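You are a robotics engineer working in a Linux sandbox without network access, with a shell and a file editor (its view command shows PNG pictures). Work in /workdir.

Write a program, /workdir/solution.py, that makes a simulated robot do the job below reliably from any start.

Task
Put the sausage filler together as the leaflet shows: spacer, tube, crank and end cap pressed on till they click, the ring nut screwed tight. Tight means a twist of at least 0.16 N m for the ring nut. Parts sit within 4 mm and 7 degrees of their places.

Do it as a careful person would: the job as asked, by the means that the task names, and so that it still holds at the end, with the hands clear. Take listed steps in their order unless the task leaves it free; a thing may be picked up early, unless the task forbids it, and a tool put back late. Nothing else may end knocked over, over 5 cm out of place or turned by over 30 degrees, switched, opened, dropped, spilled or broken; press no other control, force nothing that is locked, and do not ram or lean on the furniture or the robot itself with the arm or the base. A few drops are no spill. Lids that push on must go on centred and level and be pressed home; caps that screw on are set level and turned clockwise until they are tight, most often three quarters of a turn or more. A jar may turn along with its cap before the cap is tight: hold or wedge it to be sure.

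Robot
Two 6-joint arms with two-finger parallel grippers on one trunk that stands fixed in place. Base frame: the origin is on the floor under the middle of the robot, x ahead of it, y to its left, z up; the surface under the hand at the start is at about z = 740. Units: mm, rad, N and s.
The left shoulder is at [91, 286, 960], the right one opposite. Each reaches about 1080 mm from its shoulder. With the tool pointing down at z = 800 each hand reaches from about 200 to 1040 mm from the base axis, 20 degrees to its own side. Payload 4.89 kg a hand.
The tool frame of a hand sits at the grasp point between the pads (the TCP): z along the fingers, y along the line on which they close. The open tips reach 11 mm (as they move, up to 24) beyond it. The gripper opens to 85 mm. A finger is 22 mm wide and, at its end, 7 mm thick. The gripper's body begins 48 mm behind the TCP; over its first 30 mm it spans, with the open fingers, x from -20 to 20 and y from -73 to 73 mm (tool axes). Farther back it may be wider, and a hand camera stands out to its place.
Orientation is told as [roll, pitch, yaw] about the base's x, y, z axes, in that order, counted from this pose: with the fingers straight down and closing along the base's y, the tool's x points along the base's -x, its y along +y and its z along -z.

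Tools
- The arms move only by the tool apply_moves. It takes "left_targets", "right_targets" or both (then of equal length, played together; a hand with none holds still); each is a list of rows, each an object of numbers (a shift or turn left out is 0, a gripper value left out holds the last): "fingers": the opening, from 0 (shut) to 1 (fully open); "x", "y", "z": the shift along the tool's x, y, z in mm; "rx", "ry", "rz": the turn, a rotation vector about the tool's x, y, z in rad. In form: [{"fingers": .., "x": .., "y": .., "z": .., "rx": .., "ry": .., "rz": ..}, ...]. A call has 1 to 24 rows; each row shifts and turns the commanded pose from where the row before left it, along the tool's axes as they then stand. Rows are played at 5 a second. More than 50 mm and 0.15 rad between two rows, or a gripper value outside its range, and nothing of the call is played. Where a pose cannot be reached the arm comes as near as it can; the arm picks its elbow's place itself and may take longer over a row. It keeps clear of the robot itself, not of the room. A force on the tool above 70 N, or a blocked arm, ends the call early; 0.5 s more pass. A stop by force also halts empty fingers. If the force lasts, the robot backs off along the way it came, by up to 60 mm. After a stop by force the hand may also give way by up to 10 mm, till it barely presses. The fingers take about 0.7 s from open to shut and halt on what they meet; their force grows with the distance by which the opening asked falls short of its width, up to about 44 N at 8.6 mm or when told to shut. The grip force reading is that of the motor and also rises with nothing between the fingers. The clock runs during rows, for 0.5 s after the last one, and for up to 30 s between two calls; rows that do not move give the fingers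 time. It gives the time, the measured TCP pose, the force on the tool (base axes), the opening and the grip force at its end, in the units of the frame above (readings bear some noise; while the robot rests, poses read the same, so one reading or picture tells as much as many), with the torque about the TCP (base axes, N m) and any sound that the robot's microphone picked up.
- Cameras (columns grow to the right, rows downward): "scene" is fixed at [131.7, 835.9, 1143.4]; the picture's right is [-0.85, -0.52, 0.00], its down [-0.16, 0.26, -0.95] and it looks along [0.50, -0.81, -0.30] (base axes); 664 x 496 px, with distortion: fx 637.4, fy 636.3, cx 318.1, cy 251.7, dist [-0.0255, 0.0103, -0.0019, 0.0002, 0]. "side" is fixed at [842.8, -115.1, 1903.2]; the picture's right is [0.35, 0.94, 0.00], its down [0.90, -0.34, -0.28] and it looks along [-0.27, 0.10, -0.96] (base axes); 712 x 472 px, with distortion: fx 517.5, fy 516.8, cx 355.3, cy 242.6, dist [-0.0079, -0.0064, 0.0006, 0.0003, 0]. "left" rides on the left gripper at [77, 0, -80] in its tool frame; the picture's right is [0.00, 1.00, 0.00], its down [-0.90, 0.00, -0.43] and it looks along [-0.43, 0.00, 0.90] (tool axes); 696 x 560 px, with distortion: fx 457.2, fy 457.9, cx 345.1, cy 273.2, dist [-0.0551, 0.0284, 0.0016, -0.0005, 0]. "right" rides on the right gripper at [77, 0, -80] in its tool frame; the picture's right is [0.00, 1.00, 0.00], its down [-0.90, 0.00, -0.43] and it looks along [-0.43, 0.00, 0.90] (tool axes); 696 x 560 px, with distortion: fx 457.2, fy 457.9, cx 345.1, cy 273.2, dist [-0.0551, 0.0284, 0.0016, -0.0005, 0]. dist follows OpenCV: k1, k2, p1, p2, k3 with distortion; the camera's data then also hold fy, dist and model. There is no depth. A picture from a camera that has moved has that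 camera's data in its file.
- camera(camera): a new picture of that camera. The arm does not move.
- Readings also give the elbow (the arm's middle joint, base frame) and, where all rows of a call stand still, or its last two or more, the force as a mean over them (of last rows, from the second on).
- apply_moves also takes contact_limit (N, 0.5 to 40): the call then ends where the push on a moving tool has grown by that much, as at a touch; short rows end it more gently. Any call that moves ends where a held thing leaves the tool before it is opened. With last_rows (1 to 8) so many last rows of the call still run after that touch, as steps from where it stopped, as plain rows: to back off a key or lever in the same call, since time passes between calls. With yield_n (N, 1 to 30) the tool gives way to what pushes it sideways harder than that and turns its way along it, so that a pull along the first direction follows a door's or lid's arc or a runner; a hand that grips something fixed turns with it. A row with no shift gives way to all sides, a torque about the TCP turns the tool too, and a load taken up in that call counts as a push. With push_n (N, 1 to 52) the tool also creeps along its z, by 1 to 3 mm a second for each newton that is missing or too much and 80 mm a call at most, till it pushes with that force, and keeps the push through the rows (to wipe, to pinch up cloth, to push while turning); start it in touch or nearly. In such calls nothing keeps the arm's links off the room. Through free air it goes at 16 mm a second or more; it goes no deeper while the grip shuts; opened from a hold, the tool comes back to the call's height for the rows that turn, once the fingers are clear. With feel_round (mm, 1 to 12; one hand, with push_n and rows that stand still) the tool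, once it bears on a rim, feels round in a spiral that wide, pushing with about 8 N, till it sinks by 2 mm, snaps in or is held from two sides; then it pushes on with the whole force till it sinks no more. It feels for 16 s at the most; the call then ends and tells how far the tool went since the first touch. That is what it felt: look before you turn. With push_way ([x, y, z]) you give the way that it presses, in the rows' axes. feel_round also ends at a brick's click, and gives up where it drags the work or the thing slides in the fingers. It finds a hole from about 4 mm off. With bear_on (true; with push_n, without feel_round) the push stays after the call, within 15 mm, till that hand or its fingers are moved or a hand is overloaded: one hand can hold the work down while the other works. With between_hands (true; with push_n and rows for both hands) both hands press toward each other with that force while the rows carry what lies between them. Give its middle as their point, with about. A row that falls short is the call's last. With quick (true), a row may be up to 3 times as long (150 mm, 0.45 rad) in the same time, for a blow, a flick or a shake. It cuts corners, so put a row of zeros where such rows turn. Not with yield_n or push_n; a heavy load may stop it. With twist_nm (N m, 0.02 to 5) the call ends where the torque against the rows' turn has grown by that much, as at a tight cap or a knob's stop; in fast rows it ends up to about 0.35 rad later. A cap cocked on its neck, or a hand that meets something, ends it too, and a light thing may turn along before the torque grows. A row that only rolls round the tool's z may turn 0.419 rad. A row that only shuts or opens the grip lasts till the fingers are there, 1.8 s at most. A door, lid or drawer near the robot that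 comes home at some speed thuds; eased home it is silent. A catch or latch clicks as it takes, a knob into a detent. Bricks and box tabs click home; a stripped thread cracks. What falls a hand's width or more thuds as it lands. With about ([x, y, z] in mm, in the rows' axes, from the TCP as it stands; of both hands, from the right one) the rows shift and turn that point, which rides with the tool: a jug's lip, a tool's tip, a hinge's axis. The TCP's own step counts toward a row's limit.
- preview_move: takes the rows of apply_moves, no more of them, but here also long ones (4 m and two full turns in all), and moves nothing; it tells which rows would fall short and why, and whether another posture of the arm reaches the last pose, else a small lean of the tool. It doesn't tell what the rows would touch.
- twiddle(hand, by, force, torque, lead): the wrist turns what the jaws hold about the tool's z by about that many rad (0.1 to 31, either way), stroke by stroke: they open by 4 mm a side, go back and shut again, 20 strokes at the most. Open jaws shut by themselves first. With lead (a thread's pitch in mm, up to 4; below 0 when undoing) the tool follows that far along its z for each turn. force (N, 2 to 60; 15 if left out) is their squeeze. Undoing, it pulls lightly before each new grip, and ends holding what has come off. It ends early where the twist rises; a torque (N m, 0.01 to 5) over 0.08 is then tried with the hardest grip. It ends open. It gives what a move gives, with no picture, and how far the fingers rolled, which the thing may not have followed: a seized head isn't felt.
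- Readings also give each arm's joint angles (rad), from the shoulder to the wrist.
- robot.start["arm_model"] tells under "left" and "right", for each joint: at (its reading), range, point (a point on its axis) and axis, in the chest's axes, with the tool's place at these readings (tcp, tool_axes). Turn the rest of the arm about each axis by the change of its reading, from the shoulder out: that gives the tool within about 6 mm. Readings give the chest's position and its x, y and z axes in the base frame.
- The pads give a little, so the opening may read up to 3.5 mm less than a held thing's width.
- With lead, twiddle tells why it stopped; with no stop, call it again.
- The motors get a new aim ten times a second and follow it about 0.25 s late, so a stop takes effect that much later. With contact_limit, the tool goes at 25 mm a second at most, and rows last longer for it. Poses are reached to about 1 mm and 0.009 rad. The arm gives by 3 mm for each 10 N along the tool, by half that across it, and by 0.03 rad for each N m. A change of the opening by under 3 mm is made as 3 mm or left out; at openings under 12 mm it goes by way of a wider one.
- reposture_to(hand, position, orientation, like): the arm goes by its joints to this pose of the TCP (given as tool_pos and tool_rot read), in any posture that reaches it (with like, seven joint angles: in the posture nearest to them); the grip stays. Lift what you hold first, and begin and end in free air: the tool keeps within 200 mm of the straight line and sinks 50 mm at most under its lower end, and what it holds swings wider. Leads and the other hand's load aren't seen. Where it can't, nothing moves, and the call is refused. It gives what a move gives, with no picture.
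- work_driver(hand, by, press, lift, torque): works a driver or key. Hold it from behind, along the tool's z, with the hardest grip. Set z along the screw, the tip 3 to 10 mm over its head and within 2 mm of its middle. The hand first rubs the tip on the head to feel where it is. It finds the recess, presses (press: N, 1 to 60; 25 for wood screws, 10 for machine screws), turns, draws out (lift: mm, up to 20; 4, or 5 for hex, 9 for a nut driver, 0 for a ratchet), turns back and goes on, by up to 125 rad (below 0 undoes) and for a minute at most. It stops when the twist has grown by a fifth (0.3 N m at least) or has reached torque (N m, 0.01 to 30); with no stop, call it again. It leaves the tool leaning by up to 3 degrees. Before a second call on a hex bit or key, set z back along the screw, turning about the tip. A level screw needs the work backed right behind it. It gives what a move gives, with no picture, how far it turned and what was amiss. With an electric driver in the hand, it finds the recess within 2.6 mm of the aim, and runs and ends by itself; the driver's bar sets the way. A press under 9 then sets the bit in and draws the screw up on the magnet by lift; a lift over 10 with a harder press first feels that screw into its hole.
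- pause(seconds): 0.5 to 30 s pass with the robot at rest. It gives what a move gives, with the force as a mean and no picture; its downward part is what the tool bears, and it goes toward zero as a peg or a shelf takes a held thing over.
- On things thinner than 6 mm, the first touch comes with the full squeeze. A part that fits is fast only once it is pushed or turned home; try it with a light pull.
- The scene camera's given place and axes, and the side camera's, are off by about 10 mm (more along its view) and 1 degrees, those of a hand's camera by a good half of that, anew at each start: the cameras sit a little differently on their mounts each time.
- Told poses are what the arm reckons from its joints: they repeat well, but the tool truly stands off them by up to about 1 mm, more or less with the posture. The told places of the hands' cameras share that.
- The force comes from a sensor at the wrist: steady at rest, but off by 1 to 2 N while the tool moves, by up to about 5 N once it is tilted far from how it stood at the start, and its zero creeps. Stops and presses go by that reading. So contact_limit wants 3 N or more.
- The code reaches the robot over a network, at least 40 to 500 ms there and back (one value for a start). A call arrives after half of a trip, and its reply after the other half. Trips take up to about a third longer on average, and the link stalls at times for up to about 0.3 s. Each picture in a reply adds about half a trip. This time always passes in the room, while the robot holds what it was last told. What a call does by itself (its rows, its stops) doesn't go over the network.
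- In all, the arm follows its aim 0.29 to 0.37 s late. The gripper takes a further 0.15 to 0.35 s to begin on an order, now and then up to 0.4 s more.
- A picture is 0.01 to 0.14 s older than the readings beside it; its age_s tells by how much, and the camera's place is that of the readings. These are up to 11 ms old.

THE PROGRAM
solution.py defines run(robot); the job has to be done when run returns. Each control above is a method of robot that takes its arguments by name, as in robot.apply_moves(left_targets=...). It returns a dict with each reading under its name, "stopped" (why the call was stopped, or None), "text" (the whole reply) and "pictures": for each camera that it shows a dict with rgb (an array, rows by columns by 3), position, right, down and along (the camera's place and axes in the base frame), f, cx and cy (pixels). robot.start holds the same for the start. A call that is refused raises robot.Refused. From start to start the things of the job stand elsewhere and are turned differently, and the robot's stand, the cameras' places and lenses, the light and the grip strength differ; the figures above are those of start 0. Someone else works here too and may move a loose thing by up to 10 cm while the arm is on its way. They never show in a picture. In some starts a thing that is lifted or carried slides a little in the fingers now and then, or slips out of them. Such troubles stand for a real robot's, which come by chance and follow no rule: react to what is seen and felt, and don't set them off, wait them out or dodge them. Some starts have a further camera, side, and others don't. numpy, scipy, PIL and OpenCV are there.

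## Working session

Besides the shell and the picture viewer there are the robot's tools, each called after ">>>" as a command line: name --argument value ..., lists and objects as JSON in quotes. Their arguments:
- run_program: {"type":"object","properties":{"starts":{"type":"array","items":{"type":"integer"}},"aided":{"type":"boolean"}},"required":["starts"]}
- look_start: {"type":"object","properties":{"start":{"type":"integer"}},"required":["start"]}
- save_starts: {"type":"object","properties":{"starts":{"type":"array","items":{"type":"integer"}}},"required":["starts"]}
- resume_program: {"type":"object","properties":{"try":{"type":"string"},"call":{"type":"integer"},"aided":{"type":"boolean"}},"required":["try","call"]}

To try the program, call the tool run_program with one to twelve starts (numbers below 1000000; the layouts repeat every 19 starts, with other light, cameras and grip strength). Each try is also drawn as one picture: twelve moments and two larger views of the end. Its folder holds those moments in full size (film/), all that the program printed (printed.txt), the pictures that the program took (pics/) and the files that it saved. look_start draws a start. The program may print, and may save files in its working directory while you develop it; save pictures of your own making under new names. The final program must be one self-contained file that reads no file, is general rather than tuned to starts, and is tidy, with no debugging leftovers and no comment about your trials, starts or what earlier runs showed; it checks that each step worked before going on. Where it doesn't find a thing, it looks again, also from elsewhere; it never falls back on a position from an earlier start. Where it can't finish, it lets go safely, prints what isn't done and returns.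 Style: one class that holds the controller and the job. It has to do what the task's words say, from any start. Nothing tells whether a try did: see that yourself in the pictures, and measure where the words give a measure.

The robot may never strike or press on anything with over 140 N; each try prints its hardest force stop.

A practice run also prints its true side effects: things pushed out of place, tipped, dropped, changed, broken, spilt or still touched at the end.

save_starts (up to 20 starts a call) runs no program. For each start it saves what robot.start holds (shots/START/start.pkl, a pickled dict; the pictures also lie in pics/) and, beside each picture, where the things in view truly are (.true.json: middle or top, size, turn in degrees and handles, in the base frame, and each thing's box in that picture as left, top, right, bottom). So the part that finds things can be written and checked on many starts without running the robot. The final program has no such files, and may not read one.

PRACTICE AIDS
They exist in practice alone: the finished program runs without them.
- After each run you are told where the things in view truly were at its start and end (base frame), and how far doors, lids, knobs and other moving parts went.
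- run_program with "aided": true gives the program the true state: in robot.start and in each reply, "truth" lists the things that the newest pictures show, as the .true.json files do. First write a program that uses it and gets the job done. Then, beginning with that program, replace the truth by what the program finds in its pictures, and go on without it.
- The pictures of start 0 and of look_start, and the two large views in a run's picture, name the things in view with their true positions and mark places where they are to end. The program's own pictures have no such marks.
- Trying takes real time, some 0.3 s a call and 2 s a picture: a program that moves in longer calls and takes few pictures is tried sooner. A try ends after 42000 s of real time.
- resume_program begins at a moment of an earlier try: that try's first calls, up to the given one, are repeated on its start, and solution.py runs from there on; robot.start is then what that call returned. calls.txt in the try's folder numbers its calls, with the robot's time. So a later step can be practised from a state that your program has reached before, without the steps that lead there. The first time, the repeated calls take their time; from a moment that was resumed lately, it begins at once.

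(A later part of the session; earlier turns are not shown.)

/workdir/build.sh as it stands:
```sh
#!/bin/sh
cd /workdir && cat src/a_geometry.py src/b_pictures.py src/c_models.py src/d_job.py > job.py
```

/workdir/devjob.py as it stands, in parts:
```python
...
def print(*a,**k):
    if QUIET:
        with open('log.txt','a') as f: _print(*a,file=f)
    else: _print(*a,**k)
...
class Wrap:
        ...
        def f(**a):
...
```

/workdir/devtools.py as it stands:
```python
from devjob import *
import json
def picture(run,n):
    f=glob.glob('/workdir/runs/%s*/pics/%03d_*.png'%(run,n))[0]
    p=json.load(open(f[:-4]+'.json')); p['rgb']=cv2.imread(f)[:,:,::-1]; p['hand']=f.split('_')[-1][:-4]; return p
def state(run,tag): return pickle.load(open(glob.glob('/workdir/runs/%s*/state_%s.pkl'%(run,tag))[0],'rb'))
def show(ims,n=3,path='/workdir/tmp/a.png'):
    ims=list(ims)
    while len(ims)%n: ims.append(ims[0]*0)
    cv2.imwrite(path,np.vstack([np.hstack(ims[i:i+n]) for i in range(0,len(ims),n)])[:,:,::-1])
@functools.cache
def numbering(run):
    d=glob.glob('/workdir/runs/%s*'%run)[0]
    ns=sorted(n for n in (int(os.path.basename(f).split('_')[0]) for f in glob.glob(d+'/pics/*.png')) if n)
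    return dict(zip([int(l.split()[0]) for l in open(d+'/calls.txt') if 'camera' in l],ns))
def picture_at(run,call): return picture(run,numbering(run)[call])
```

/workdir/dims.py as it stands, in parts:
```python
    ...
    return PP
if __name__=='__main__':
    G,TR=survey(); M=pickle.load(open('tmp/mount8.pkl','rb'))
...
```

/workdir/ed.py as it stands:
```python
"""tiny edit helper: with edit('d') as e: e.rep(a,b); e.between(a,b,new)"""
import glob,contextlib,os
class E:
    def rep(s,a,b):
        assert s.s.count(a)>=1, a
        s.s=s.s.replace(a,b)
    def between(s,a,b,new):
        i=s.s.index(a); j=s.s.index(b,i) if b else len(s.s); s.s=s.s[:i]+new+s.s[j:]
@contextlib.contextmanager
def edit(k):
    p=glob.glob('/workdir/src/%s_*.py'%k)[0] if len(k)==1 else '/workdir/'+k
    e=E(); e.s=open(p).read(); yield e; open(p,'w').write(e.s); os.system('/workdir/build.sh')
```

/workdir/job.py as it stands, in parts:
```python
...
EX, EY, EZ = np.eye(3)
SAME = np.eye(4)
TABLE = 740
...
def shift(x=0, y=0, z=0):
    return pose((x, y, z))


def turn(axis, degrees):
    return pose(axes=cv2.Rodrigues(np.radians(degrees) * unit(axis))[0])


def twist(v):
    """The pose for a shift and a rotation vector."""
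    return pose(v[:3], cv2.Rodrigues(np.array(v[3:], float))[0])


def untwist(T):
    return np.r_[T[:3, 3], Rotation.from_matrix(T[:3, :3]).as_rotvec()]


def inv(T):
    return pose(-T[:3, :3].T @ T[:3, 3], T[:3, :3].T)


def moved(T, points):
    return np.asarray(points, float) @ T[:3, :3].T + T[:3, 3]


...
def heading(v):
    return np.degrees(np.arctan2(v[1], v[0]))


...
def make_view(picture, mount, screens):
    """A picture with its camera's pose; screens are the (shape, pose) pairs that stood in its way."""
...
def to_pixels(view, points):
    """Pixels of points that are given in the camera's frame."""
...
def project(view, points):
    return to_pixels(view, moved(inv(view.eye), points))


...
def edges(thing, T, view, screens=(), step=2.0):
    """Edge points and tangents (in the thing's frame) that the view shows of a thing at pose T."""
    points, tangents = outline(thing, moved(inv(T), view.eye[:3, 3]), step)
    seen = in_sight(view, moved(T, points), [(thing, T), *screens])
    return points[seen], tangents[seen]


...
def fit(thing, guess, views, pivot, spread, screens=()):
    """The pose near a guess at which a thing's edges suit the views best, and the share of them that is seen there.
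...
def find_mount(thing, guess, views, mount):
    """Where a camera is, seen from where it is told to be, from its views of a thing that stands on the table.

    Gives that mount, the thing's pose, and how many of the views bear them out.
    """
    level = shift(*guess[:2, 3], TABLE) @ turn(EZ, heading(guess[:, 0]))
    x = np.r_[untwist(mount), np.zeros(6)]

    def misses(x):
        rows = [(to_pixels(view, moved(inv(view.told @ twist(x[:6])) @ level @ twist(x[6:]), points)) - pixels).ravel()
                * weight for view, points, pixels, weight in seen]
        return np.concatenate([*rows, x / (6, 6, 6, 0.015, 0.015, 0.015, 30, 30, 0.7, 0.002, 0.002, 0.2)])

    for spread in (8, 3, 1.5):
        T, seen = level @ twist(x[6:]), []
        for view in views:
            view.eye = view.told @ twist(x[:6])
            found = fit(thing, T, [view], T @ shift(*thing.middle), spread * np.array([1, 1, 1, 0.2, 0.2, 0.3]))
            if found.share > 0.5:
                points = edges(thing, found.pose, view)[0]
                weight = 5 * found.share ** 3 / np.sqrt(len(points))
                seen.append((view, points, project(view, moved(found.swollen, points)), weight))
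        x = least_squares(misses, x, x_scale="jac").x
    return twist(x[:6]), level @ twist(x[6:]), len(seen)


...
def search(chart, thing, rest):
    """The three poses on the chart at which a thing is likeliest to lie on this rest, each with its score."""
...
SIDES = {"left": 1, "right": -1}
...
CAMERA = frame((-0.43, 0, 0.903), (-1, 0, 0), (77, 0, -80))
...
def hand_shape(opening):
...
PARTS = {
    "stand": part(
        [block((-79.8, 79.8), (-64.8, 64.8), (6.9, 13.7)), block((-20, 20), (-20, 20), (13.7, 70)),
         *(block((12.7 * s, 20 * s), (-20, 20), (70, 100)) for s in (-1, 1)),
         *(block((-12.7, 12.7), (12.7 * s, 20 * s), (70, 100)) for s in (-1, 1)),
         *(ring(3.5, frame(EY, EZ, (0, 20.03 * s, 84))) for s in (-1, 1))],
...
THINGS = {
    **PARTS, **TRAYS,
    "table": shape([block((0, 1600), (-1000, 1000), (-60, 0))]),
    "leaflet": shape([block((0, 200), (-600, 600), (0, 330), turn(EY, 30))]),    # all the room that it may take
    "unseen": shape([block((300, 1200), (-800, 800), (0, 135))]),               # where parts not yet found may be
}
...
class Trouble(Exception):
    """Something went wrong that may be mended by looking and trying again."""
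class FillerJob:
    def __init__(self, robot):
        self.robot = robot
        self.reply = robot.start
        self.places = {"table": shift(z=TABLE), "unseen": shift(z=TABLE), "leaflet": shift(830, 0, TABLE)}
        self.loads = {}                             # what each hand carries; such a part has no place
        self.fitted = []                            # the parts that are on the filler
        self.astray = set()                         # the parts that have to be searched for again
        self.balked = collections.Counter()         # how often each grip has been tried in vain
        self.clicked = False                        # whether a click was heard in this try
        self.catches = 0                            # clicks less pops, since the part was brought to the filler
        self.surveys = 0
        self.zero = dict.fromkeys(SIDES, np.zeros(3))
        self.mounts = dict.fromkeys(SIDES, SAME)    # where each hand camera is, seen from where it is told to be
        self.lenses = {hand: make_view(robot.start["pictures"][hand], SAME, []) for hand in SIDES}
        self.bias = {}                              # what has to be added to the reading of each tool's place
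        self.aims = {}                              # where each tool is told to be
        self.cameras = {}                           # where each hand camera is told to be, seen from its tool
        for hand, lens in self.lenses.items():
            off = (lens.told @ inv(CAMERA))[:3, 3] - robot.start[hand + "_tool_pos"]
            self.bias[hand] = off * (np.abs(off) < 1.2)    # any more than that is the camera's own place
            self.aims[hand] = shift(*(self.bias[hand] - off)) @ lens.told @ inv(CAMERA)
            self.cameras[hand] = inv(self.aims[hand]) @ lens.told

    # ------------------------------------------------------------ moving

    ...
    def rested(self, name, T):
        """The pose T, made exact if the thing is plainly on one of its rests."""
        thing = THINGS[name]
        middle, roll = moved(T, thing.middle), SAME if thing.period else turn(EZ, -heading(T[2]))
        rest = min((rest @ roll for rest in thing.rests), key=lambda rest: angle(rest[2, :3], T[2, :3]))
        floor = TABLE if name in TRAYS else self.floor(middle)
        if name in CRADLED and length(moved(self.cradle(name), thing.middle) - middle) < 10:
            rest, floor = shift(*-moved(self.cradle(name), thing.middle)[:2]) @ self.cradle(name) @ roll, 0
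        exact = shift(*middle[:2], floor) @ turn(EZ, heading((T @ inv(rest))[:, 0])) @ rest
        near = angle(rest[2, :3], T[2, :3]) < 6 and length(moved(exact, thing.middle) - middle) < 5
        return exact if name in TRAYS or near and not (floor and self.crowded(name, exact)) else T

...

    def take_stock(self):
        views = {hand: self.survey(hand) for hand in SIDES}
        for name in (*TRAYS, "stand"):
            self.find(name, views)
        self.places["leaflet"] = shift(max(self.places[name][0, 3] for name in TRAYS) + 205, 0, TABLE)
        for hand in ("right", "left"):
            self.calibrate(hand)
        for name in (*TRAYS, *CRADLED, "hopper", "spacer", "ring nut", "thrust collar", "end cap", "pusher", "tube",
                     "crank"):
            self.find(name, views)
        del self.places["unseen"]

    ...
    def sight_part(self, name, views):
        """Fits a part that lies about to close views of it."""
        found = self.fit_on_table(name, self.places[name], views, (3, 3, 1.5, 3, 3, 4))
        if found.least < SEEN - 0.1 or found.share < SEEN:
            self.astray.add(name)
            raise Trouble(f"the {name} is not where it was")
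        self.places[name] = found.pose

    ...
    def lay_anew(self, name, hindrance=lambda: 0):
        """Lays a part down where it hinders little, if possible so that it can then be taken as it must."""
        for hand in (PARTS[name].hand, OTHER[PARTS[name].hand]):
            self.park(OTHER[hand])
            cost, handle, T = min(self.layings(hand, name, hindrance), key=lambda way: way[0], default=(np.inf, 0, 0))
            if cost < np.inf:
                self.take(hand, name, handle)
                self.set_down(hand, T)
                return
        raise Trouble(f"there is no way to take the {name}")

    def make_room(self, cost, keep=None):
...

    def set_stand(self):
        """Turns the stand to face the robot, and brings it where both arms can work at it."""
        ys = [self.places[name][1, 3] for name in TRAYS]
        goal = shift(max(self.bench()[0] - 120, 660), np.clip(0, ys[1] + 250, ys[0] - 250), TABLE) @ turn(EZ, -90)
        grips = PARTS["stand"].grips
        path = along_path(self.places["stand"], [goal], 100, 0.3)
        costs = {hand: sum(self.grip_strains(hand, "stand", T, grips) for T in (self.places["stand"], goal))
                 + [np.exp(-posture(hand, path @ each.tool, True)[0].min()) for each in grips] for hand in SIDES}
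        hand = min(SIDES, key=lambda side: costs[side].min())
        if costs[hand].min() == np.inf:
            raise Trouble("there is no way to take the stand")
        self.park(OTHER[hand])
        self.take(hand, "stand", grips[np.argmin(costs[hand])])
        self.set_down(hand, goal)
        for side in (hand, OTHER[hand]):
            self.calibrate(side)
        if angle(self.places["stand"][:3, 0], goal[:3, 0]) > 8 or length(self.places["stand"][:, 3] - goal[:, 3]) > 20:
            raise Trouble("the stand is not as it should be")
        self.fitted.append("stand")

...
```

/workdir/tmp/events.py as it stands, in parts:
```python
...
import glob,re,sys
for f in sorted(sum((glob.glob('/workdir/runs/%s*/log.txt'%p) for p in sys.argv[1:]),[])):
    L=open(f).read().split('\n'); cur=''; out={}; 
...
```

```bash
cd /workdir && cat > tmp/mountconv.py <<'EOF'
import sys,re
from devtools import *
import job
job.fit=devjob_fit=__import__('devjob')._fit
def find_mount2(thing, guess, views, mount, spreads, centre):
    level = shift(*guess[:2, 3], TABLE) @ turn(EZ, heading(guess[:, 0]))
    x = np.r_[untwist(mount), np.zeros(6)]; x0=np.r_[untwist(centre),np.zeros(6)]; hist=[]
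    def misses(x):
        rows = [(to_pixels(view, moved(inv(view.told @ twist(x[:6])) @ level @ twist(x[6:]), points)) - pixels).ravel()
                * weight for view, points, pixels, weight in seen]
        return np.concatenate([*rows, (x-x0) / (6, 6, 6, 0.015, 0.015, 0.015, 30, 30, 0.7, 0.002, 0.002, 0.2)])
    for spread in spreads:
        T, seen = level @ twist(x[6:]), []
        for view in views:
            view.eye = view.told @ twist(x[:6])
            found = job.fit(thing, T, [view], T @ shift(*thing.middle), spread * np.array([1, 1, 1, 0.2, 0.2, 0.3]))
            if found.share > 0.5:
                points = edges(thing, found.pose, view)[0]
                weight = 5 * found.share ** 3 / np.sqrt(len(points))
                seen.append((view, points, project(view, moved(found.swollen, points)), weight))
        x = least_squares(misses, x, x_scale="jac").x
        hist.append('%.1f,%.1f,%.1f(%d)'%(*x[:3],len(seen)))
    return hist
def first(run,hand):
    L=open(glob.glob('/workdir/runs/%s*/log.txt'%run)[0]).read()
    calls=[(int(a),b) for a,b in re.findall(r'#(\d+) t\d+ CALIBRATE (\w+)',L)]
    c=[a for a,b in calls if b==hand][0]
    ns=[n for n in sorted(numbering(run)) if n>c]
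    ps=[]
    for n in ns[:6]:
        p=picture_at(run,n)
        if p['hand']!=hand: break
        ps.append(p)
    s=state(run,'take_stock'); C=s.get('cameras',{hand:CAMERA})[hand]
    views=[make_view(p,SAME,[]) for p in ps]
    for v in views: v.screens.append((hand_shape(85),v.told@inv(C)))
    m=re.search(r'found stand \[(.*?)\]',L)[1].split()
    G=s['places']['stand'].copy()
    if hand=='right': G[:2,3]=list(map(float,m[:2]))
    return views,G,C
if __name__=='__main__':
  for run,hand in (('065_start99','right'),('065_start1018','right'),('065_start1008','right'),('065_start1000','left'),('065_start1032','right')):
    views,G,C=first(run,hand); N=inv(C)@CAMERA
    print(run,'ref',untwist(state(run,'set_stand')['mounts'][hand])[:3].round(1))
    print('  told  ',*find_mount2(PARTS['stand'],G,views,SAME,(8,3,1.5,1.5,1.5),SAME))
    print('  nom   ',*find_mount2(PARTS['stand'],G,views,N,(8,3,1.5),N))
    print('  nom+  ',*find_mount2(PARTS['stand'],G,views,N,(8,8,4,4,2),N))
EOF
time ./py tmp/mountconv.py
```

```text
065_start99 ref [ -1.5  -0.3 -20.7]
  told   -0.1,2.2,-6.6(1) -4.9,0.6,-13.5(4) -3.9,0.1,-15.5(6) -3.6,0.1,-18.2(6) -3.1,0.2,-20.0(6)
  nom    -3.1,-0.4,-19.0(5) -2.4,0.1,-20.8(6) -2.2,0.2,-21.0(6)
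  nom+   -3.1,-0.4,-19.0(5) -2.2,0.1,-20.9(6) -2.2,0.1,-20.9(6) -2.2,0.2,-20.9(6) -2.1,0.2,-21.0(6)
065_start1018 ref [ -3.6  -3.3 -17.6]
  told   -1.0,0.1,-7.3(5) -2.5,-2.6,-12.9(6) -2.7,-3.0,-14.7(6) -2.6,-2.6,-16.4(6) -2.6,-2.5,-16.8(6)
  nom    -1.9,-3.8,-12.5(5) -3.6,-3.7,-15.7(6) -3.3,-3.4,-16.6(6)
  nom+   -1.9,-3.8,-12.5(5) -3.0,-2.6,-16.4(6) -2.8,-2.5,-17.2(6) -2.7,-2.5,-17.3(6) -2.7,-2.4,-17.2(6)
065_start1008 ref [  2.3   3.  -22.6]
  told   0.1,5.1,-6.4(1) 2.9,2.4,-12.3(3) 2.8,2.1,-13.1(4) 1.6,1.5,-14.8(5) 1.8,1.2,-17.8(5)
  nom    1.9,2.0,-21.9(6) 1.8,2.5,-22.7(6) 1.7,2.5,-22.7(6)
  nom+   1.9,2.0,-21.9(6) 1.9,2.7,-22.7(6) 1.8,2.7,-22.6(6) 1.7,2.7,-22.6(6) 1.6,2.6,-22.6(6)
065_start1000 ref [ -6.    6.5 -17.6]
  told   -8.3,5.4,-8.7(4) -6.7,5.7,-15.4(6) -6.3,5.9,-17.2(6) -6.1,6.1,-17.6(6) -6.0,6.1,-17.7(6)
  nom    -6.0,5.9,-16.1(6) -6.0,6.1,-17.7(6) -5.9,6.2,-17.7(6)
  nom+   -6.0,5.9,-16.1(6) -6.1,6.0,-18.0(6) -6.2,6.1,-17.9(6) -6.2,6.1,-17.9(6) -6.0,6.1,-17.8(6)
065_start1032 ref [  2.2   1.8 -19.5]
  told   1.5,-1.3,-11.0(3) 2.6,0.7,-17.3(6) 3.0,1.0,-18.2(6) 2.6,1.7,-19.0(6) 2.4,2.1,-19.2(6)
  nom    3.1,1.6,-12.0(6) 3.2,1.1,-17.5(6) 3.3,1.2,-18.4(6)
  nom+   3.1,1.6,-12.0(6) 3.2,-0.0,-17.8(6) 2.3,0.8,-19.1(6) 2.2,0.9,-19.4(6) 2.2,1.5,-19.4(6)
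real	0m51.931s
user	1m1.391s
sys	0m0.124s
```

```bash
cd /workdir && ./py - <<'EOF'
from ed import *
with edit('b') as e:
    e.rep('''    x = np.r_[untwist(mount), np.zeros(6)]
''','''    x = first = np.r_[untwist(mount), np.zeros(6)]
''')
    e.rep('[*rows, x / (6, 6, 6,','[*rows, (x - first) / (6, 6, 6,')
    e.rep('for spread in (8, 3, 1.5):','for spread in (8, 8, 4, 4, 2):')
with edit('d') as e:
    e.rep('''        self.mounts = dict.fromkeys(SIDES, SAME)    # where each hand camera is, seen from where it is told to be
''','')
    e.rep('''seen from its tool
''','''seen from its tool
        self.mounts = {}                            # where it truly is, seen from there
''')
    e.rep('''            self.cameras[hand] = inv(self.aims[hand]) @ lens.told
''','''            self.cameras[hand] = inv(self.aims[hand]) @ lens.told
            self.mounts[hand] = inv(self.cameras[hand]) @ CAMERA
''')
    e.rep('''        """The pose T, made exact if the thing is plainly on one of its rests."""
        thing = THINGS[name]
''','''        """The pose T, kept above the table, and made exact if the thing is plainly on one of its rests."""
        thing = THINGS[name]
        T = shift(z=max(TABLE - moved(T, thing.cloud)[:, 2].min(), 0)) @ T
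''')
    e.rep('''        raise Trouble(f"there is no way to take the {name}")
''','''        self.astray.add(name)
        raise Trouble(f"there is no way to take the {name}")
''')
EOF
awk 'length>120' job.py; diff <(cat tmp/src_v3/{a_geometry,b_pictures,c_models,d_job}.py) job.py
```

```text
387c387
<     x = np.r_[untwist(mount), np.zeros(6)]
---
>     x = first = np.r_[untwist(mount), np.zeros(6)]
392c392
<         return np.concatenate([*rows, x / (6, 6, 6, 0.015, 0.015, 0.015, 30, 30, 0.7, 0.002, 0.002, 0.2)])
---
>         return np.concatenate([*rows, (x - first) / (6, 6, 6, 0.015, 0.015, 0.015, 30, 30, 0.7, 0.002, 0.002, 0.2)])
394c394
<     for spread in (8, 3, 1.5):
---
>     for spread in (8, 8, 4, 4, 2):
490a491,492
> 
> 
735a738
> 
762d764
<         self.mounts = dict.fromkeys(SIDES, SAME)    # where each hand camera is, seen from where it is told to be
764,765c766,775
<         self.aims = {hand: self.lenses[hand].told @ inv(CAMERA) for hand in SIDES}
<         self.bias = {hand: self.aims[hand][:3, 3] - robot.start[hand + "_tool_pos"] for hand in SIDES}
---
>         self.bias = {}                              # what has to be added to the reading of each tool's place
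>         self.aims = {}                              # where each tool is told to be
>         self.cameras = {}                           # where each hand camera is told to be, seen from its tool
>         self.mounts = {}                            # where it truly is, seen from there
>         for hand, lens in self.lenses.items():
>             off = (lens.told @ inv(CAMERA))[:3, 3] - robot.start[hand + "_tool_pos"]
>             self.bias[hand] = off * (np.abs(off) < 1.2)    # any more than that is the camera's own place
>             self.aims[hand] = shift(*(self.bias[hand] - off)) @ lens.told @ inv(CAMERA)
>             self.cameras[hand] = inv(self.aims[hand]) @ lens.told
>             self.mounts[hand] = inv(self.cameras[hand]) @ CAMERA
951c961
<         """The pose T, made exact if the thing is plainly on one of its rests."""
---
>         """The pose T, kept above the table, and made exact if the thing is plainly on one of its rests."""
952a963
>         T = shift(z=max(TABLE - moved(T, thing.cloud)[:, 2].min(), 0)) @ T
1134c1145
<         load, tool = self.loads[hand], views[-1].told @ inv(CAMERA)
---
>         load, tool = self.loads[hand], views[-1].told @ inv(self.cameras[hand])
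1154c1165
<             view.screens.append((part, view.told @ inv(CAMERA) @ load.pose))
---
>             view.screens.append((part, view.told @ inv(self.cameras[hand]) @ load.pose))
1275a1287
>         self.astray.add(name)
```

```bash
cd /workdir; mkdir -p tmp/src_v4 && cp src/*.py tmp/src_v4/; cat solution.py
```

```text
import sys; sys.path.insert(0,'/workdir')
from devjob import *
def run(robot): Dev(robot).run()
```

>>> run_program --starts '[99,104,105,106,107,108,109,110]' --aided true

```text
start 99: the program ran to its end; ended at 974 s after 471 calls; force stops 0; side effects: none; picture: runs/066_start99/film.png
truly, at the start (base frame, mm): filler stand middle [661.0, -1.0, 790.0], turned 6.0 degrees; filler barrel middle [741.0, -242.0, 807.0], turned -91.0 degrees; lock pin middle [569.0, 281.0, 763.0], turned -90.0 degrees; feed auger middle [767.0, 330.0, 767.0], turned 0.0 degrees; thrust collar middle [517.0, -453.0, 745.0], turned -147.0 degrees; feed hopper middle [720.0, -402.0, 768.0], turned 16.0 degrees; meat pusher middle [600.0, -409.0, 789.0], turned 115.0 degrees; star spacer middle [682.0, 448.0, 752.0], turned -84.0 degrees; sausage tube middle [676.0, 341.0, 761.0], turned -144.0 degrees; ring nut middle [582.0, 388.0, 759.0], turned -95.0 degrees; hand crank middle [625.0, -269.0, 774.0], turned -92.0 degrees; end cap middle [574.0, -303.0, 753.0], turned -38.0 degrees; green tray middle [662.0, 340.0, 754.0], turned -90.0 degrees; orange tray middle [649.0, -294.0, 755.0], turned -92.0 degrees
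truly, at the end (base frame, mm): filler stand middle [660.0, -3.0, 790.0], turned -90.0 degrees; filler barrel middle [660.0, -7.0, 875.0], turned -92.0 degrees; lock pin middle [652.0, -3.0, 823.0], turned -89.0 degrees; feed auger middle [660.0, -22.0, 867.0], turned 0.0 degrees; thrust collar middle [660.0, -57.0, 866.0], turned 0.0 degrees; feed hopper middle [660.0, -11.0, 944.0], turned 22.0 degrees; meat pusher middle [661.0, -12.0, 943.0], turned 135.0 degrees; star spacer middle [660.0, 39.0, 868.0], turned 0.0 degrees; sausage tube middle [660.0, 77.0, 868.0], turned 0.0 degrees; ring nut middle [660.0, 40.0, 868.0], turned 0.0 degrees; hand crank middle [654.0, -93.0, 832.0], turned -180.0 degrees; end cap middle [660.0, -86.0, 867.0], turned 0.0 degrees; green tray middle [662.0, 340.0, 754.0], turned -90.0 degrees; orange tray middle [649.0, -294.0, 755.0], turned -92.0 degrees
Trouble: the tube is not where it was.
The filler is put together.

start 104: the program ran to its end; ended at 1980 s after 561 calls; force stops 0; side effects: none; picture: runs/066_start104/film.png
truly, at the start (base frame, mm): filler stand middle [722.0, 42.0, 790.0], turned 10.0 degrees; filler barrel middle [797.0, -249.0, 807.0], turned -89.0 degrees; lock pin middle [616.0, 238.0, 763.0], turned -90.0 degrees; feed auger middle [814.0, 288.0, 767.0], turned 0.0 degrees; thrust collar middle [718.0, -303.0, 749.0], turned 111.0 degrees; feed hopper middle [802.0, -373.0, 768.0], turned -90.0 degrees; meat pusher middle [691.0, -411.0, 789.0], turned 136.0 degrees; star spacer middle [733.0, 329.0, 752.0], turned 154.0 degrees; sausage tube middle [741.0, 482.0, 756.0], turned 63.0 degrees; ring nut middle [580.0, 349.0, 759.0], turned -170.0 degrees; hand crank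 middle [652.0, -315.0, 756.0], turned 30.0 degrees; end cap middle [772.0, -472.0, 749.0], turned -14.0 degrees; green tray middle [709.0, 297.0, 754.0], turned -90.0 degrees; orange tray middle [707.0, -305.0, 755.0], turned -90.0 degrees
truly, at the end (base frame, mm): filler stand middle [660.0, 0.0, 790.0], turned -90.0 degrees; filler barrel middle [780.0, -115.0, 764.0], turned -64.0 degrees; lock pin middle [616.0, 238.0, 763.0], turned -90.0 degrees; feed auger middle [814.0, 288.0, 767.0], turned 0.0 degrees; thrust collar middle [712.0, -303.0, 749.0], turned 112.0 degrees; feed hopper middle [797.0, -372.0, 768.0], turned -89.0 degrees; meat pusher middle [686.0, -411.0, 789.0], turned 137.0 degrees; star spacer middle [733.0, 329.0, 752.0], turned 154.0 degrees; sausage tube middle [741.0, 482.0, 756.0], turned 63.0 degrees; ring nut middle [580.0, 349.0, 759.0], turned -170.0 degrees; hand crank middle [646.0, -316.0, 756.0], turned 31.0 degrees; end cap middle [772.0, -472.0, 749.0], turned -14.0 degrees; orange tray middle [701.0, -305.0, 755.0], turned -89.0 degrees; green tray middle [709.0, 297.0, 754.0], turned -90.0 degrees
Trouble: the right camera can't make out the stand.
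Trouble: the barrel is not where it was.
Trouble: the barrel is nowhere to be seen.
Trouble: the barrel has shifted in the fingers.
Trouble: the barrel is not to be seen on the filler.
Trouble: the barrel is not where it was.
Trouble: the barrel is not where it was.
Not done: barrel, lock pin, auger, spacer, tube, ring nut, thrust collar, crank, end cap, hopper, pusher.

start 105: the program ran to its end; ended at 544 s after 261 calls; force stops 0; side effects: none; picture: runs/066_start105/film.png
truly, at the start (base frame, mm): filler stand middle [748.0, 111.0, 790.0], turned -134.0 degrees; filler barrel middle [843.0, -140.0, 807.0], turned -91.0 degrees; lock pin middle [668.0, 377.0, 763.0], turned -92.0 degrees; feed auger middle [867.0, 422.0, 767.0], turned -2.0 degrees; thrust collar middle [776.0, -119.0, 749.0], turned 143.0 degrees; feed hopper middle [854.0, -374.0, 764.0], turned 8.0 degrees; meat pusher middle [746.0, -380.0, 785.0], turned 117.0 degrees; star spacer middle [748.0, 549.0, 753.0], turned -48.0 degrees; sausage tube middle [793.0, 356.0, 761.0], turned -122.0 degrees; ring nut middle [657.0, 434.0, 759.0], turned 6.0 degrees; hand crank middle [599.0, -268.0, 756.0], turned -64.0 degrees; end cap middle [607.0, -142.0, 753.0], turned 40.0 degrees; orange tray middle [751.0, -193.0, 755.0], turned -92.0 degrees; green tray middle [763.0, 434.0, 754.0], turned -92.0 degrees
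truly, at the end (base frame, mm): filler stand middle [748.0, 111.0, 790.0], turned -134.0 degrees; filler barrel middle [843.0, -140.0, 807.0], turned -91.0 degrees; lock pin middle [668.0, 377.0, 763.0], turned -92.0 degrees; feed auger middle [867.0, 422.0, 767.0], turned -2.0 degrees; thrust collar middle [776.0, -119.0, 749.0], turned 143.0 degrees; feed hopper middle [854.0, -374.0, 764.0], turned 8.0 degrees; meat pusher middle [746.0, -380.0, 785.0], turned 117.0 degrees; star spacer middle [748.0, 549.0, 753.0], turned -48.0 degrees; sausage tube middle [793.0, 356.0, 761.0], turned -122.0 degrees; ring nut middle [657.0, 434.0, 759.0], turned 6.0 degrees; hand crank middle [599.0, -268.0, 756.0], turned -64.0 degrees; end cap middle [607.0, -142.0, 753.0], turned 40.0 degrees; green tray middle [763.0, 434.0, 754.0], turned -92.0 degrees; orange tray middle [751.0, -193.0, 755.0], turned -92.0 degrees
Trouble: the right camera can't make out the stand.
Trouble: the right camera can't make out the stand.
Trouble: the right camera can't make out the stand.
Trouble: the right camera can't make out the stand.
Trouble: the right camera can't make out the stand.
Trouble: the right camera can't make out the stand.
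Not done: stand, barrel, lock pin, auger, spacer, tube, ring nut, thrust collar, crank, end cap, hopper, pusher.

start 106: the program ran to its end; ended at 786 s after 401 calls; force stops 0; side effects: none; picture: runs/066_start106/film.png
truly, at the start (base frame, mm): filler stand middle [690.0, 88.0, 790.0], turned 110.0 degrees; filler barrel middle [797.0, -149.0, 807.0], turned -89.0 degrees; lock pin middle [610.0, 324.0, 763.0], turned -85.0 degrees; feed auger middle [802.0, 394.0, 767.0], turned 5.0 degrees; thrust collar middle [562.0, -290.0, 749.0], turned -141.0 degrees; feed hopper middle [726.0, -269.0, 768.0], turned 163.0 degrees; meat pusher middle [613.0, -355.0, 785.0], turned 145.0 degrees; star spacer middle [722.0, 430.0, 752.0], turned -27.0 degrees; sausage tube middle [729.0, 334.0, 761.0], turned -98.0 degrees; ring nut middle [620.0, 417.0, 759.0], turned -60.0 degrees; hand crank middle [592.0, -111.0, 756.0], turned -178.0 degrees; end cap middle [578.0, -241.0, 753.0], turned 88.0 degrees; green tray middle [697.0, 393.0, 754.0], turned -85.0 degrees; orange tray middle [707.0, -205.0, 755.0], turned -90.0 degrees
truly, at the end (base frame, mm): filler stand middle [655.0, 49.0, 790.0], turned -90.0 degrees; filler barrel middle [656.0, 45.0, 875.0], turned -89.0 degrees; lock pin middle [648.0, 49.0, 823.0], turned -91.0 degrees; feed auger middle [802.0, 394.0, 767.0], turned 5.0 degrees; thrust collar middle [562.0, -290.0, 749.0], turned -140.0 degrees; feed hopper middle [726.0, -269.0, 768.0], turned 163.0 degrees; meat pusher middle [613.0, -355.0, 785.0], turned 145.0 degrees; star spacer middle [722.0, 430.0, 752.0], turned -27.0 degrees; sausage tube middle [743.0, 331.0, 761.0], turned -27.0 degrees; ring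 nut middle [620.0, 417.0, 759.0], turned -60.0 degrees; hand crank middle [592.0, -111.0, 756.0], turned -178.0 degrees; end cap middle [578.0, -241.0, 753.0], turned 88.0 degrees; green tray middle [697.0, 393.0, 754.0], turned -85.0 degrees; orange tray middle [707.0, -205.0, 755.0], turned -90.0 degrees
Trouble: the stand is not where it was.
Trouble: the stand is not where it was.
Trouble: the stand is not where it was.
Trouble: the barrel does not go on.
Trouble: the barrel does not go on.
Trouble: the barrel does not go on.
Trouble: the barrel does not go on.
Trouble: the barrel does not go on.
Trouble: the stand is not where it was.
Trouble: the lock pin is not quite in.
Trouble: the lock pin is not quite in.
Trouble: the lock pin is not quite in.
Trouble: the lock pin is not quite in.
Trouble: the lock pin is not quite in.
Not done: lock pin, auger, spacer, tube, ring nut, thrust collar, crank, end cap, hopper, pusher.

start 107: the program ran to its end; ended at 1395 s after 635 calls; force stops 0; side effects: none; picture: runs/066_start107/film.png
truly, at the start (base frame, mm): filler stand middle [659.0, -23.0, 790.0], turned 43.0 degrees; filler barrel middle [796.0, -226.0, 807.0], turned -88.0 degrees; lock pin middle [599.0, 230.0, 763.0], turned -91.0 degrees; feed auger middle [798.0, 276.0, 767.0], turned -1.0 degrees; thrust collar middle [567.0, -367.0, 749.0], turned 143.0 degrees; feed hopper middle [804.0, -464.0, 764.0], turned 56.0 degrees; meat pusher middle [674.0, -371.0, 789.0], turned 172.0 degrees; star spacer middle [710.0, 320.0, 752.0], turned 79.0 degrees; sausage tube middle [697.0, 222.0, 782.0], turned -91.0 degrees; ring nut middle [693.0, 478.0, 755.0], turned -142.0 degrees; hand crank middle [648.0, -285.0, 756.0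], turned 27.0 degrees; end cap middle [674.0, -452.0, 749.0], turned -129.0 degrees; orange tray middle [706.0, -284.0, 755.0], turned -89.0 degrees; green tray middle [693.0, 287.0, 754.0], turned -91.0 degrees
truly, at the end (base frame, mm): filler stand middle [661.0, 1.0, 790.0], turned -90.0 degrees; filler barrel middle [661.0, -3.0, 875.0], turned -88.0 degrees; lock pin middle [653.0, 1.0, 823.0], turned -89.0 degrees; feed auger middle [661.0, -18.0, 867.0], turned 0.0 degrees; thrust collar middle [662.0, -54.0, 866.0], turned 0.0 degrees; feed hopper middle [660.0, -8.0, 944.0], turned 83.0 degrees; meat pusher middle [661.0, -8.0, 943.0], turned -168.0 degrees; star spacer middle [661.0, 43.0, 868.0], turned -180.0 degrees; sausage tube middle [661.0, 81.0, 868.0], turned 0.0 degrees; ring nut middle [661.0, 44.0, 868.0], turned 0.0 degrees; hand crank middle [663.0, -90.0, 831.0], turned 0.0 degrees; end cap middle [661.0, -82.0, 867.0], turned 0.0 degrees; green tray middle [693.0, 288.0, 754.0], turned -92.0 degrees; orange tray middle [706.0, -284.0, 755.0], turned -89.0 degrees
Trouble: the left camera can't make out the stand.
Trouble: the right camera can't make out the stand.
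Trouble: the left camera can't make out the stand.
Trouble: the stand is not where it was.
The filler is put together.

start 108: the program ran to its end; ended at 1134 s after 574 calls; force stops 0; side effects: none; picture: runs/066_start108/film.png
truly, at the start (base frame, mm): filler stand middle [550.0, -39.0, 790.0], turned -100.0 degrees; filler barrel middle [747.0, -249.0, 807.0], turned -89.0 degrees; lock pin middle [541.0, 282.0, 763.0], turned -92.0 degrees; feed auger middle [740.0, 326.0, 767.0], turned -2.0 degrees; thrust collar middle [580.0, -392.0, 749.0], turned -93.0 degrees; feed hopper middle [736.0, -470.0, 764.0], turned 179.0 degrees; meat pusher middle [587.0, -485.0, 785.0], turned 98.0 degrees; star spacer middle [635.0, 373.0, 752.0], turned 0.0 degrees; sausage tube middle [661.0, 307.0, 761.0], turned 74.0 degrees; ring nut middle [546.0, 366.0, 759.0], turned 134.0 degrees; hand crank middle [658.0, -224.0, 756.0], turned 96.0 degrees; end cap middle [602.0, -268.0, 753.0], turned -52.0 degrees; green tray middle [636.0, 339.0, 754.0], turned -92.0 degrees; orange tray middle [657.0, -305.0, 755.0], turned -90.0 degrees
truly, at the end (base frame, mm): filler stand middle [660.0, -2.0, 790.0], turned -90.0 degrees; filler barrel middle [661.0, -6.0, 875.0], turned -88.0 degrees; lock pin middle [653.0, -2.0, 823.0], turned -91.0 degrees; feed auger middle [661.0, -21.0, 867.0], turned 0.0 degrees; thrust collar middle [661.0, -57.0, 866.0], turned 0.0 degrees; feed hopper middle [661.0, -11.0, 944.0], turned -157.0 degrees; meat pusher middle [661.0, -11.0, 943.0], turned 154.0 degrees; star spacer middle [661.0, 40.0, 868.0], turned 180.0 degrees; sausage tube middle [661.0, 78.0, 868.0], turned 0.0 degrees; ring nut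 middle [661.0, 41.0, 868.0], turned 0.0 degrees; hand crank middle [662.0, -93.0, 831.0], turned 0.0 degrees; end cap middle [661.0, -85.0, 867.0], turned 180.0 degrees; green tray middle [636.0, 340.0, 754.0], turned -92.0 degrees; orange tray middle [657.0, -305.0, 755.0], turned -90.0 degrees
Trouble: the stand has slipped out of the fingers.
Trouble: the stand is not as it should be.
Trouble: the tube is not where it was.
The filler is put together.

start 109: the program ran to its end; ended at 1224 s after 565 calls; force stops 0; side effects: none; picture: runs/066_start109/film.png
truly, at the start (base frame, mm): filler stand middle [765.0, 4.0, 790.0], turned -109.0 degrees; filler barrel middle [832.0, -218.0, 807.0], turned -82.0 degrees; lock pin middle [662.0, 268.0, 763.0], turned -83.0 degrees; feed auger middle [853.0, 341.0, 767.0], turned 7.0 degrees; thrust collar middle [754.0, -384.0, 749.0], turned 4.0 degrees; feed hopper middle [840.0, -486.0, 764.0], turned -165.0 degrees; meat pusher middle [736.0, -455.0, 785.0], turned -94.0 degrees; star spacer middle [723.0, 436.0, 752.0], turned 38.0 degrees; sausage tube middle [830.0, 444.0, 764.0], turned 106.0 degrees; ring nut middle [620.0, 349.0, 759.0], turned 176.0 degrees; hand crank middle [721.0, -263.0, 774.0], turned -83.0 degrees; end cap middle [606.0, -357.0, 753.0], turned -77.0 degrees; green tray middle [748.0, 338.0, 754.0], turned -83.0 degrees; orange tray middle [749.0, -284.0, 755.0], turned -83.0 degrees
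truly, at the end (base frame, mm): filler stand middle [660.0, 1.0, 790.0], turned -90.0 degrees; filler barrel middle [660.0, -3.0, 875.0], turned -89.0 degrees; lock pin middle [652.0, 1.0, 823.0], turned -89.0 degrees; feed auger middle [660.0, -18.0, 867.0], turned 178.0 degrees; thrust collar middle [660.0, -53.0, 866.0], turned 0.0 degrees; feed hopper middle [660.0, -7.0, 944.0], turned -101.0 degrees; meat pusher middle [659.0, -7.0, 943.0], turned -70.0 degrees; star spacer middle [660.0, 43.0, 868.0], turned -180.0 degrees; sausage tube middle [660.0, 81.0, 868.0], turned -180.0 degrees; ring nut middle [660.0, 44.0, 868.0], turned 0.0 degrees; hand crank middle [661.0, -89.0, 831.0], turned 4.0 degrees; end cap middle [661.0, -82.0, 867.0], turned 0.0 degrees; green tray middle [747.0, 338.0, 754.0], turned -83.0 degrees; orange tray middle [749.0, -284.0, 755.0], turned -83.0 degrees
Trouble: the stand is not where it was.
Trouble: the end cap is not where it was.
Trouble: the hopper is not where it was.
Trouble: the hopper is not where it was.
The filler is put together.

start 110: the program ran to its end; ended at 462 s after 255 calls; force stops 0; side effects: none; picture: runs/066_start110/film.png
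truly, at the start (base frame, mm): filler stand middle [651.0, 33.0, 790.0], turned -78.0 degrees; filler barrel middle [782.0, -188.0, 807.0], turned -88.0 degrees; lock pin middle [599.0, 332.0, 763.0], turned -93.0 degrees; feed auger middle [799.0, 372.0, 767.0], turned -3.0 degrees; thrust collar middle [635.0, -403.0, 745.0], turned 5.0 degrees; feed hopper middle [789.0, -312.0, 768.0], turned -89.0 degrees; meat pusher middle [581.0, -293.0, 789.0], turned -14.0 degrees; star spacer middle [772.0, 488.0, 752.0], turned -12.0 degrees; sausage tube middle [711.0, 337.0, 761.0], turned -111.0 degrees; ring nut middle [608.0, 419.0, 759.0], turned 168.0 degrees; hand crank middle [603.0, -168.0, 756.0], turned -165.0 degrees; end cap middle [587.0, -428.0, 749.0], turned 173.0 degrees; orange tray middle [693.0, -245.0, 755.0], turned -89.0 degrees; green tray middle [696.0, 387.0, 754.0], turned -93.0 degrees
truly, at the end (base frame, mm): filler stand middle [651.0, 33.0, 790.0], turned -78.0 degrees; filler barrel middle [782.0, -188.0, 807.0], turned -88.0 degrees; lock pin middle [599.0, 332.0, 763.0], turned -93.0 degrees; feed auger middle [799.0, 372.0, 767.0], turned -3.0 degrees; thrust collar middle [635.0, -403.0, 745.0], turned 5.0 degrees; feed hopper middle [789.0, -312.0, 768.0], turned -89.0 degrees; meat pusher middle [581.0, -293.0, 789.0], turned -14.0 degrees; star spacer middle [772.0, 488.0, 752.0], turned -12.0 degrees; sausage tube middle [711.0, 337.0, 761.0], turned -111.0 degrees; ring nut middle [608.0, 419.0, 759.0], turned 168.0 degrees; hand crank middle [603.0, -168.0, 756.0], turned -165.0 degrees; end cap middle [587.0, -428.0, 749.0], turned 173.0 degrees; green tray middle [696.0, 387.0, 754.0], turned -93.0 degrees; orange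 tray middle [693.0, -245.0, 755.0], turned -89.0 degrees
Trouble: the right camera can't make out the stand.
Trouble: the right camera can't make out the stand.
Trouble: the right camera can't make out the stand.
Trouble: the right camera can't make out the stand.
Trouble: the right camera can't make out the stand.
Trouble: the right camera can't make out the stand.
Not done: stand, barrel, lock pin, auger, spacer, tube, ring nut, thrust collar, crank, end cap, hopper, pusher.
```

```bash
cd /workdir; for s in 105 110; do grep -A1 "found stand" runs/066_start$s/log.txt | head -2; awk '/CALIBRATE right/{f=1} /^!!/{if(f) exit} f' runs/066_start$s/log.txt | cut -c1-120 | awk 'NR<=13 || NR>25'; done
```

```text
  found stand [743.94 112.6  796.27] z [-0.01  0.01  1.  ]
  truth stand [748.0, 111.0, 790.0] yaw -134.0 tilt 0 [740.0, 840.0]
#22 t35 CALIBRATE right
  fit007 stand share 0.72 d [-6.33 -6.75  1.14] [ 0.13  0.16 -0.85] mid [744.87 102.79 791.14] swell 0.000 0.3s
  fit008 stand share 0.72 d [  2.16 -10.84   0.17] [ 0.16  0.24 -0.37] mid [753.67 106.14 790.17] swell -0.000 0.2s
  fit009 stand share 0.76 d [ 8.65 -7.62 -0.35] [ 0.02  0.08 -0.91] mid [755.8  113.06 789.65] swell -0.000 0.2s
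  fit010 stand share 0.76 d [-1.76  5.46  1.12] [ 0.2  -0.01 -0.8 ] mid [739.15 114.51 791.12] swell 0.000 0.2s
  fit011 stand share 0.78 d [-2.74 -9.7  -0.54] [ 0.35 -0.14 -0.88] mid [749.48 103.37 789.46] swell -0.000 0.2s
  fit012 stand share 0.78 d [ -0.21 -10.5    1.  ] [ 0.1   0.23 -0.84] mid [751.8  104.66 791.  ] swell 0.000 0.2s
  fit013 stand share 0.72 d [-6.33 -6.75  1.14] [ 0.13  0.16 -0.85] mid [744.87 102.79 791.14] swell 0.000 0.2s
  fit014 stand share 0.72 d [  2.16 -10.84   0.17] [ 0.16  0.24 -0.37] mid [753.67 106.14 790.17] swell -0.000 0.1s
  fit015 stand share 0.76 d [ 8.65 -7.62 -0.35] [ 0.02  0.08 -0.91] mid [755.8  113.06 789.65] swell -0.000 0.1s
  fit016 stand share 0.76 d [-1.76  5.46  1.12] [ 0.2  -0.01 -0.8 ] mid [739.15 114.51 791.12] swell 0.000 0.1s
  fit017 stand share 0.78 d [-2.74 -9.7  -0.54] [ 0.35 -0.14 -0.88] mid [749.48 103.37 789.46] swell -0.000 0.1s
  fit018 stand share 0.78 d [ -0.21 -10.5    1.  ] [ 0.1   0.23 -0.84] mid [751.8  104.66 791.  ] swell 0.000 0.2s
  fit031 stand share 0.71 d [-5.46 -6.9   0.37] [ 0.12  0.05 -0.6 ] mid [745.57 103.32 790.37] swell -0.000 0.2s
  fit032 stand share 0.51 d [ 1.03 -8.94  0.85] [-0.06  0.08  0.  ] mid [751.51 106.63 790.85] swell 0.000 0.2s
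  fit033 stand share 0.43 d [ 3.47 -7.47 -0.47] [-0.08 -0.4  -0.41] mid [752.13 109.4  789.53] swell 0.000 0.4s
  fit034 stand share 0.75 d [-1.8   5.36  0.9 ] [ 0.12 -0.01 -0.58] mid [739.19 114.41 790.9 ] swell 0.000 0.4s
  fit035 stand share 0.47 d [ 0.19 -8.69  1.45] [ 0.12  0.   -0.43] mid [750.76 106.19 791.45] swell -0.001 0.4s
  fit036 stand share 0.76 d [ -0.23 -10.32   0.98] [ 0.05  0.13 -0.65] mid [751.65 104.77 790.98] swell 0.000 0.3s
  found stand [652.15  39.27 790.  ] z [0. 0. 1.]
  truth stand [651.0, 33.0, 790.0] yaw -78.0 tilt 0 [740.0, 840.0]
#22 t30 CALIBRATE right
  fit008 stand share 0.71 d [-5.72 -5.45 -2.76] [-0.32  0.5   0.09] mid [645.6   43.69 787.24] swell 0.000 0.2s
  fit009 stand share 0.65 d [  0.11 -12.22  -5.14] [-0.29 -0.22 -1.  ] mid [640.24  36.54 784.86] swell 0.000 0.2s
  fit010 stand share 0.74 d [  9.64 -12.61  -0.62] [-0.57 -0.66 -0.03] mid [641.9   27.15 789.38] swell 0.000 0.2s
  fit011 stand share 0.88 d [-5.58 -6.19  1.15] [-0.45  0.5  -0.18] mid [644.91  43.39 791.15] swell 0.000 0.1s
  fit012 stand share 0.67 d [-3.13  4.56 -2.69] [0.11 0.4  0.13] mid [655.94  43.3  787.31] swell -0.000 0.2s
  fit013 stand share 0.74 d [ 2.98  8.13 -0.28] [ 0.3   0.28 -0.05] mid [660.73  38.1  789.72] swell -0.000 0.2s
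  fit014 stand share 0.71 d [-5.72 -5.45 -2.76] [-0.32  0.5   0.09] mid [645.6   43.69 787.24] swell 0.000 0.1s
  fit015 stand share 0.65 d [  0.11 -12.22  -5.14] [-0.29 -0.22 -1.  ] mid [640.24  36.54 784.86] swell 0.000 0.1s
  fit016 stand share 0.74 d [  9.64 -12.61  -0.62] [-0.57 -0.66 -0.03] mid [641.9   27.15 789.38] swell 0.000 0.1s
  fit017 stand share 0.88 d [-5.58 -6.19  1.15] [-0.45  0.5  -0.18] mid [644.91  43.39 791.15] swell 0.000 0.1s
  fit018 stand share 0.67 d [-3.13  4.56 -2.69] [0.11 0.4  0.13] mid [655.94  43.3  787.31] swell -0.000 0.1s
  fit019 stand share 0.74 d [ 2.98  8.13 -0.28] [ 0.3   0.28 -0.05] mid [660.73  38.1  789.72] swell -0.000 0.1s
  fit032 stand share 0.68 d [-5.58 -5.27 -2.71] [-0.1   0.27  0.07] mid [645.81  43.59 787.29] swell 0.000 0.1s
  fit033 stand share 0.44 d [ 0.54 -8.51 -4.16] [-0.08 -0.03 -0.04] mid [643.96  36.92 785.84] swell 0.000 0.1s
  fit034 stand share 0.33 d [ 7.44  1.7  -4.19] [ 0.05 -0.14  0.1 ] mid [655.41  32.36 785.81] swell -0.000 0.1s
  fit035 stand share 0.75 d [-5.02 -6.03 -0.46] [-0.31 -0.09 -0.24] mid [645.18  42.88 789.54] swell -0.000 0.1s
  fit036 stand share 0.66 d [-3.26  4.36 -2.34] [ 0.1   0.16 -0.  ] mid [655.71  43.39 787.66] swell -0.000 0.1s
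  fit037 stand share 0.75 d [ 2.91  7.73 -0.2 ] [ 0.43  0.2  -0.06] mid [660.33  38.08 789.8 ] swell -0.000 0.1s
```

```bash
cd /workdir && ./py - <<'EOF'
from devtools import *
for r in (99,104,105,106,107,108,109,110):
    for tag in ('take_stock','set_stand'):
        try: s=state('066_start%d'%r,tag)
        except IndexError: continue
        o=[]
        for h in SIDES:
            m=untwist(s['mounts'][h]); o+=[m[:3].round(1),np.degrees(m[3:]).round(2)]
        print(r,tag[:5],*o,'stand',s['places']['stand'][:3,3].round(1),[s['cameras'][h][:3,3].round(1) for h in SIDES] if tag[0]=='t' else '')
EOF
```

```text
99 take_ [0. 0. 0.] [-0.  0.  0.] [ -2.    0.1 -21.1] [-0.24 -0.18  0.41] stand [661.8  -2.  740. ] [array([ 77.,   0., -80.]), array([ 73.3,  -0. , -73.6])]
99 set_s [5.9 1.  1.3] [-0.05 -0.34  0.32] [ -1.4  -0.9 -21.2] [-0.44 -0.32  0.58] stand [660.4  -3.5 739.3] 
104 take_ [-0.  0. -0.] [-0. -0.  0.] [0. 0. 0.] [-0.  0.  0.] stand [723.6  41.6 740. ] [array([ 77.,   0., -80.]), array([ 77.,   0., -80.])]
104 set_s [-2.2 -0.7 -2.9] [-0.22  0.44  0.45] [0. 0. 0.] [-0.  0.  0.] stand [659.9   0.6 740. ] 
105 take_ [-0. -0. -0.] [-0.  0. -0.] [ 0. -0. -0.] [ 0.  0. -0.] stand [742.8 113.5 749.1] [array([ 77.,   0., -80.]), array([ 77.,   0., -80.])]
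106 take_ [ 0. -0. -0.] [ 0.  0. -0.] [-0. -0. -0.] [ 0. -0. -0.] stand [693.9  89.1 740. ] [array([ 77.,   0., -80.]), array([ 77.,   0., -80.])]
106 set_s [-0. -0. -0.] [ 0. -0. -0.] [-0.5 -7.5 -4.6] [-0.25 -0.18  0.03] stand [655.8  49.6 739.7] 
107 take_ [-0. -0. -0.] [ 0. -0. -0.] [-3.6 -3.3  7.7] [-0.31 -0.15  0.2 ] stand [658.4 -23.2 740. ] [array([ 77.,  -0., -80.]), array([ 77.,  -0., -80.])]
107 set_s [-1.9 -4.8 -9.5] [-0.41 -0.71  0.38] [-3.4 -3.4  9.1] [-0.42 -0.22  0.11] stand [661.1   1.4 739.1] 
108 take_ [-0.  0. -0.] [-0.  0.  0.] [-0.  0.  0.] [-0. -0. -0.] stand [549.3 -42.4 740. ] [array([ 77.,   0., -80.]), array([ 77.,   0., -80.])]
108 set_s [ 0.7  1.8 -0.8] [ 0.32  0.36 -0.07] [-0.   3.1  1.9] [-0.27  0.19 -0.15] stand [660.3  -2.  739.5] 
109 take_ [-0.  0. -0.] [-0. -0. -0.] [ 0. -0.  0.] [-0.  0.  0.] stand [763.7   8.6 740. ] [array([ 77.,   0., -80.]), array([ 77.,   0., -80.])]
109 set_s [-2.9  3.  -5.1] [-0.33 -0.12 -0.02] [3.4 3.  8.2] [ 0.19 -0.03 -0.28] stand [660.5   0.7 740.7] 
110 take_ [ 0. -0. -0.] [ 0. -0.  0.] [ 0. -0. -0.] [ 0. -0. -0.] stand [652.8  39.3 740. ] [array([ 77.,  -0., -80.]), array([ 77.,  -0., -80.])]
```

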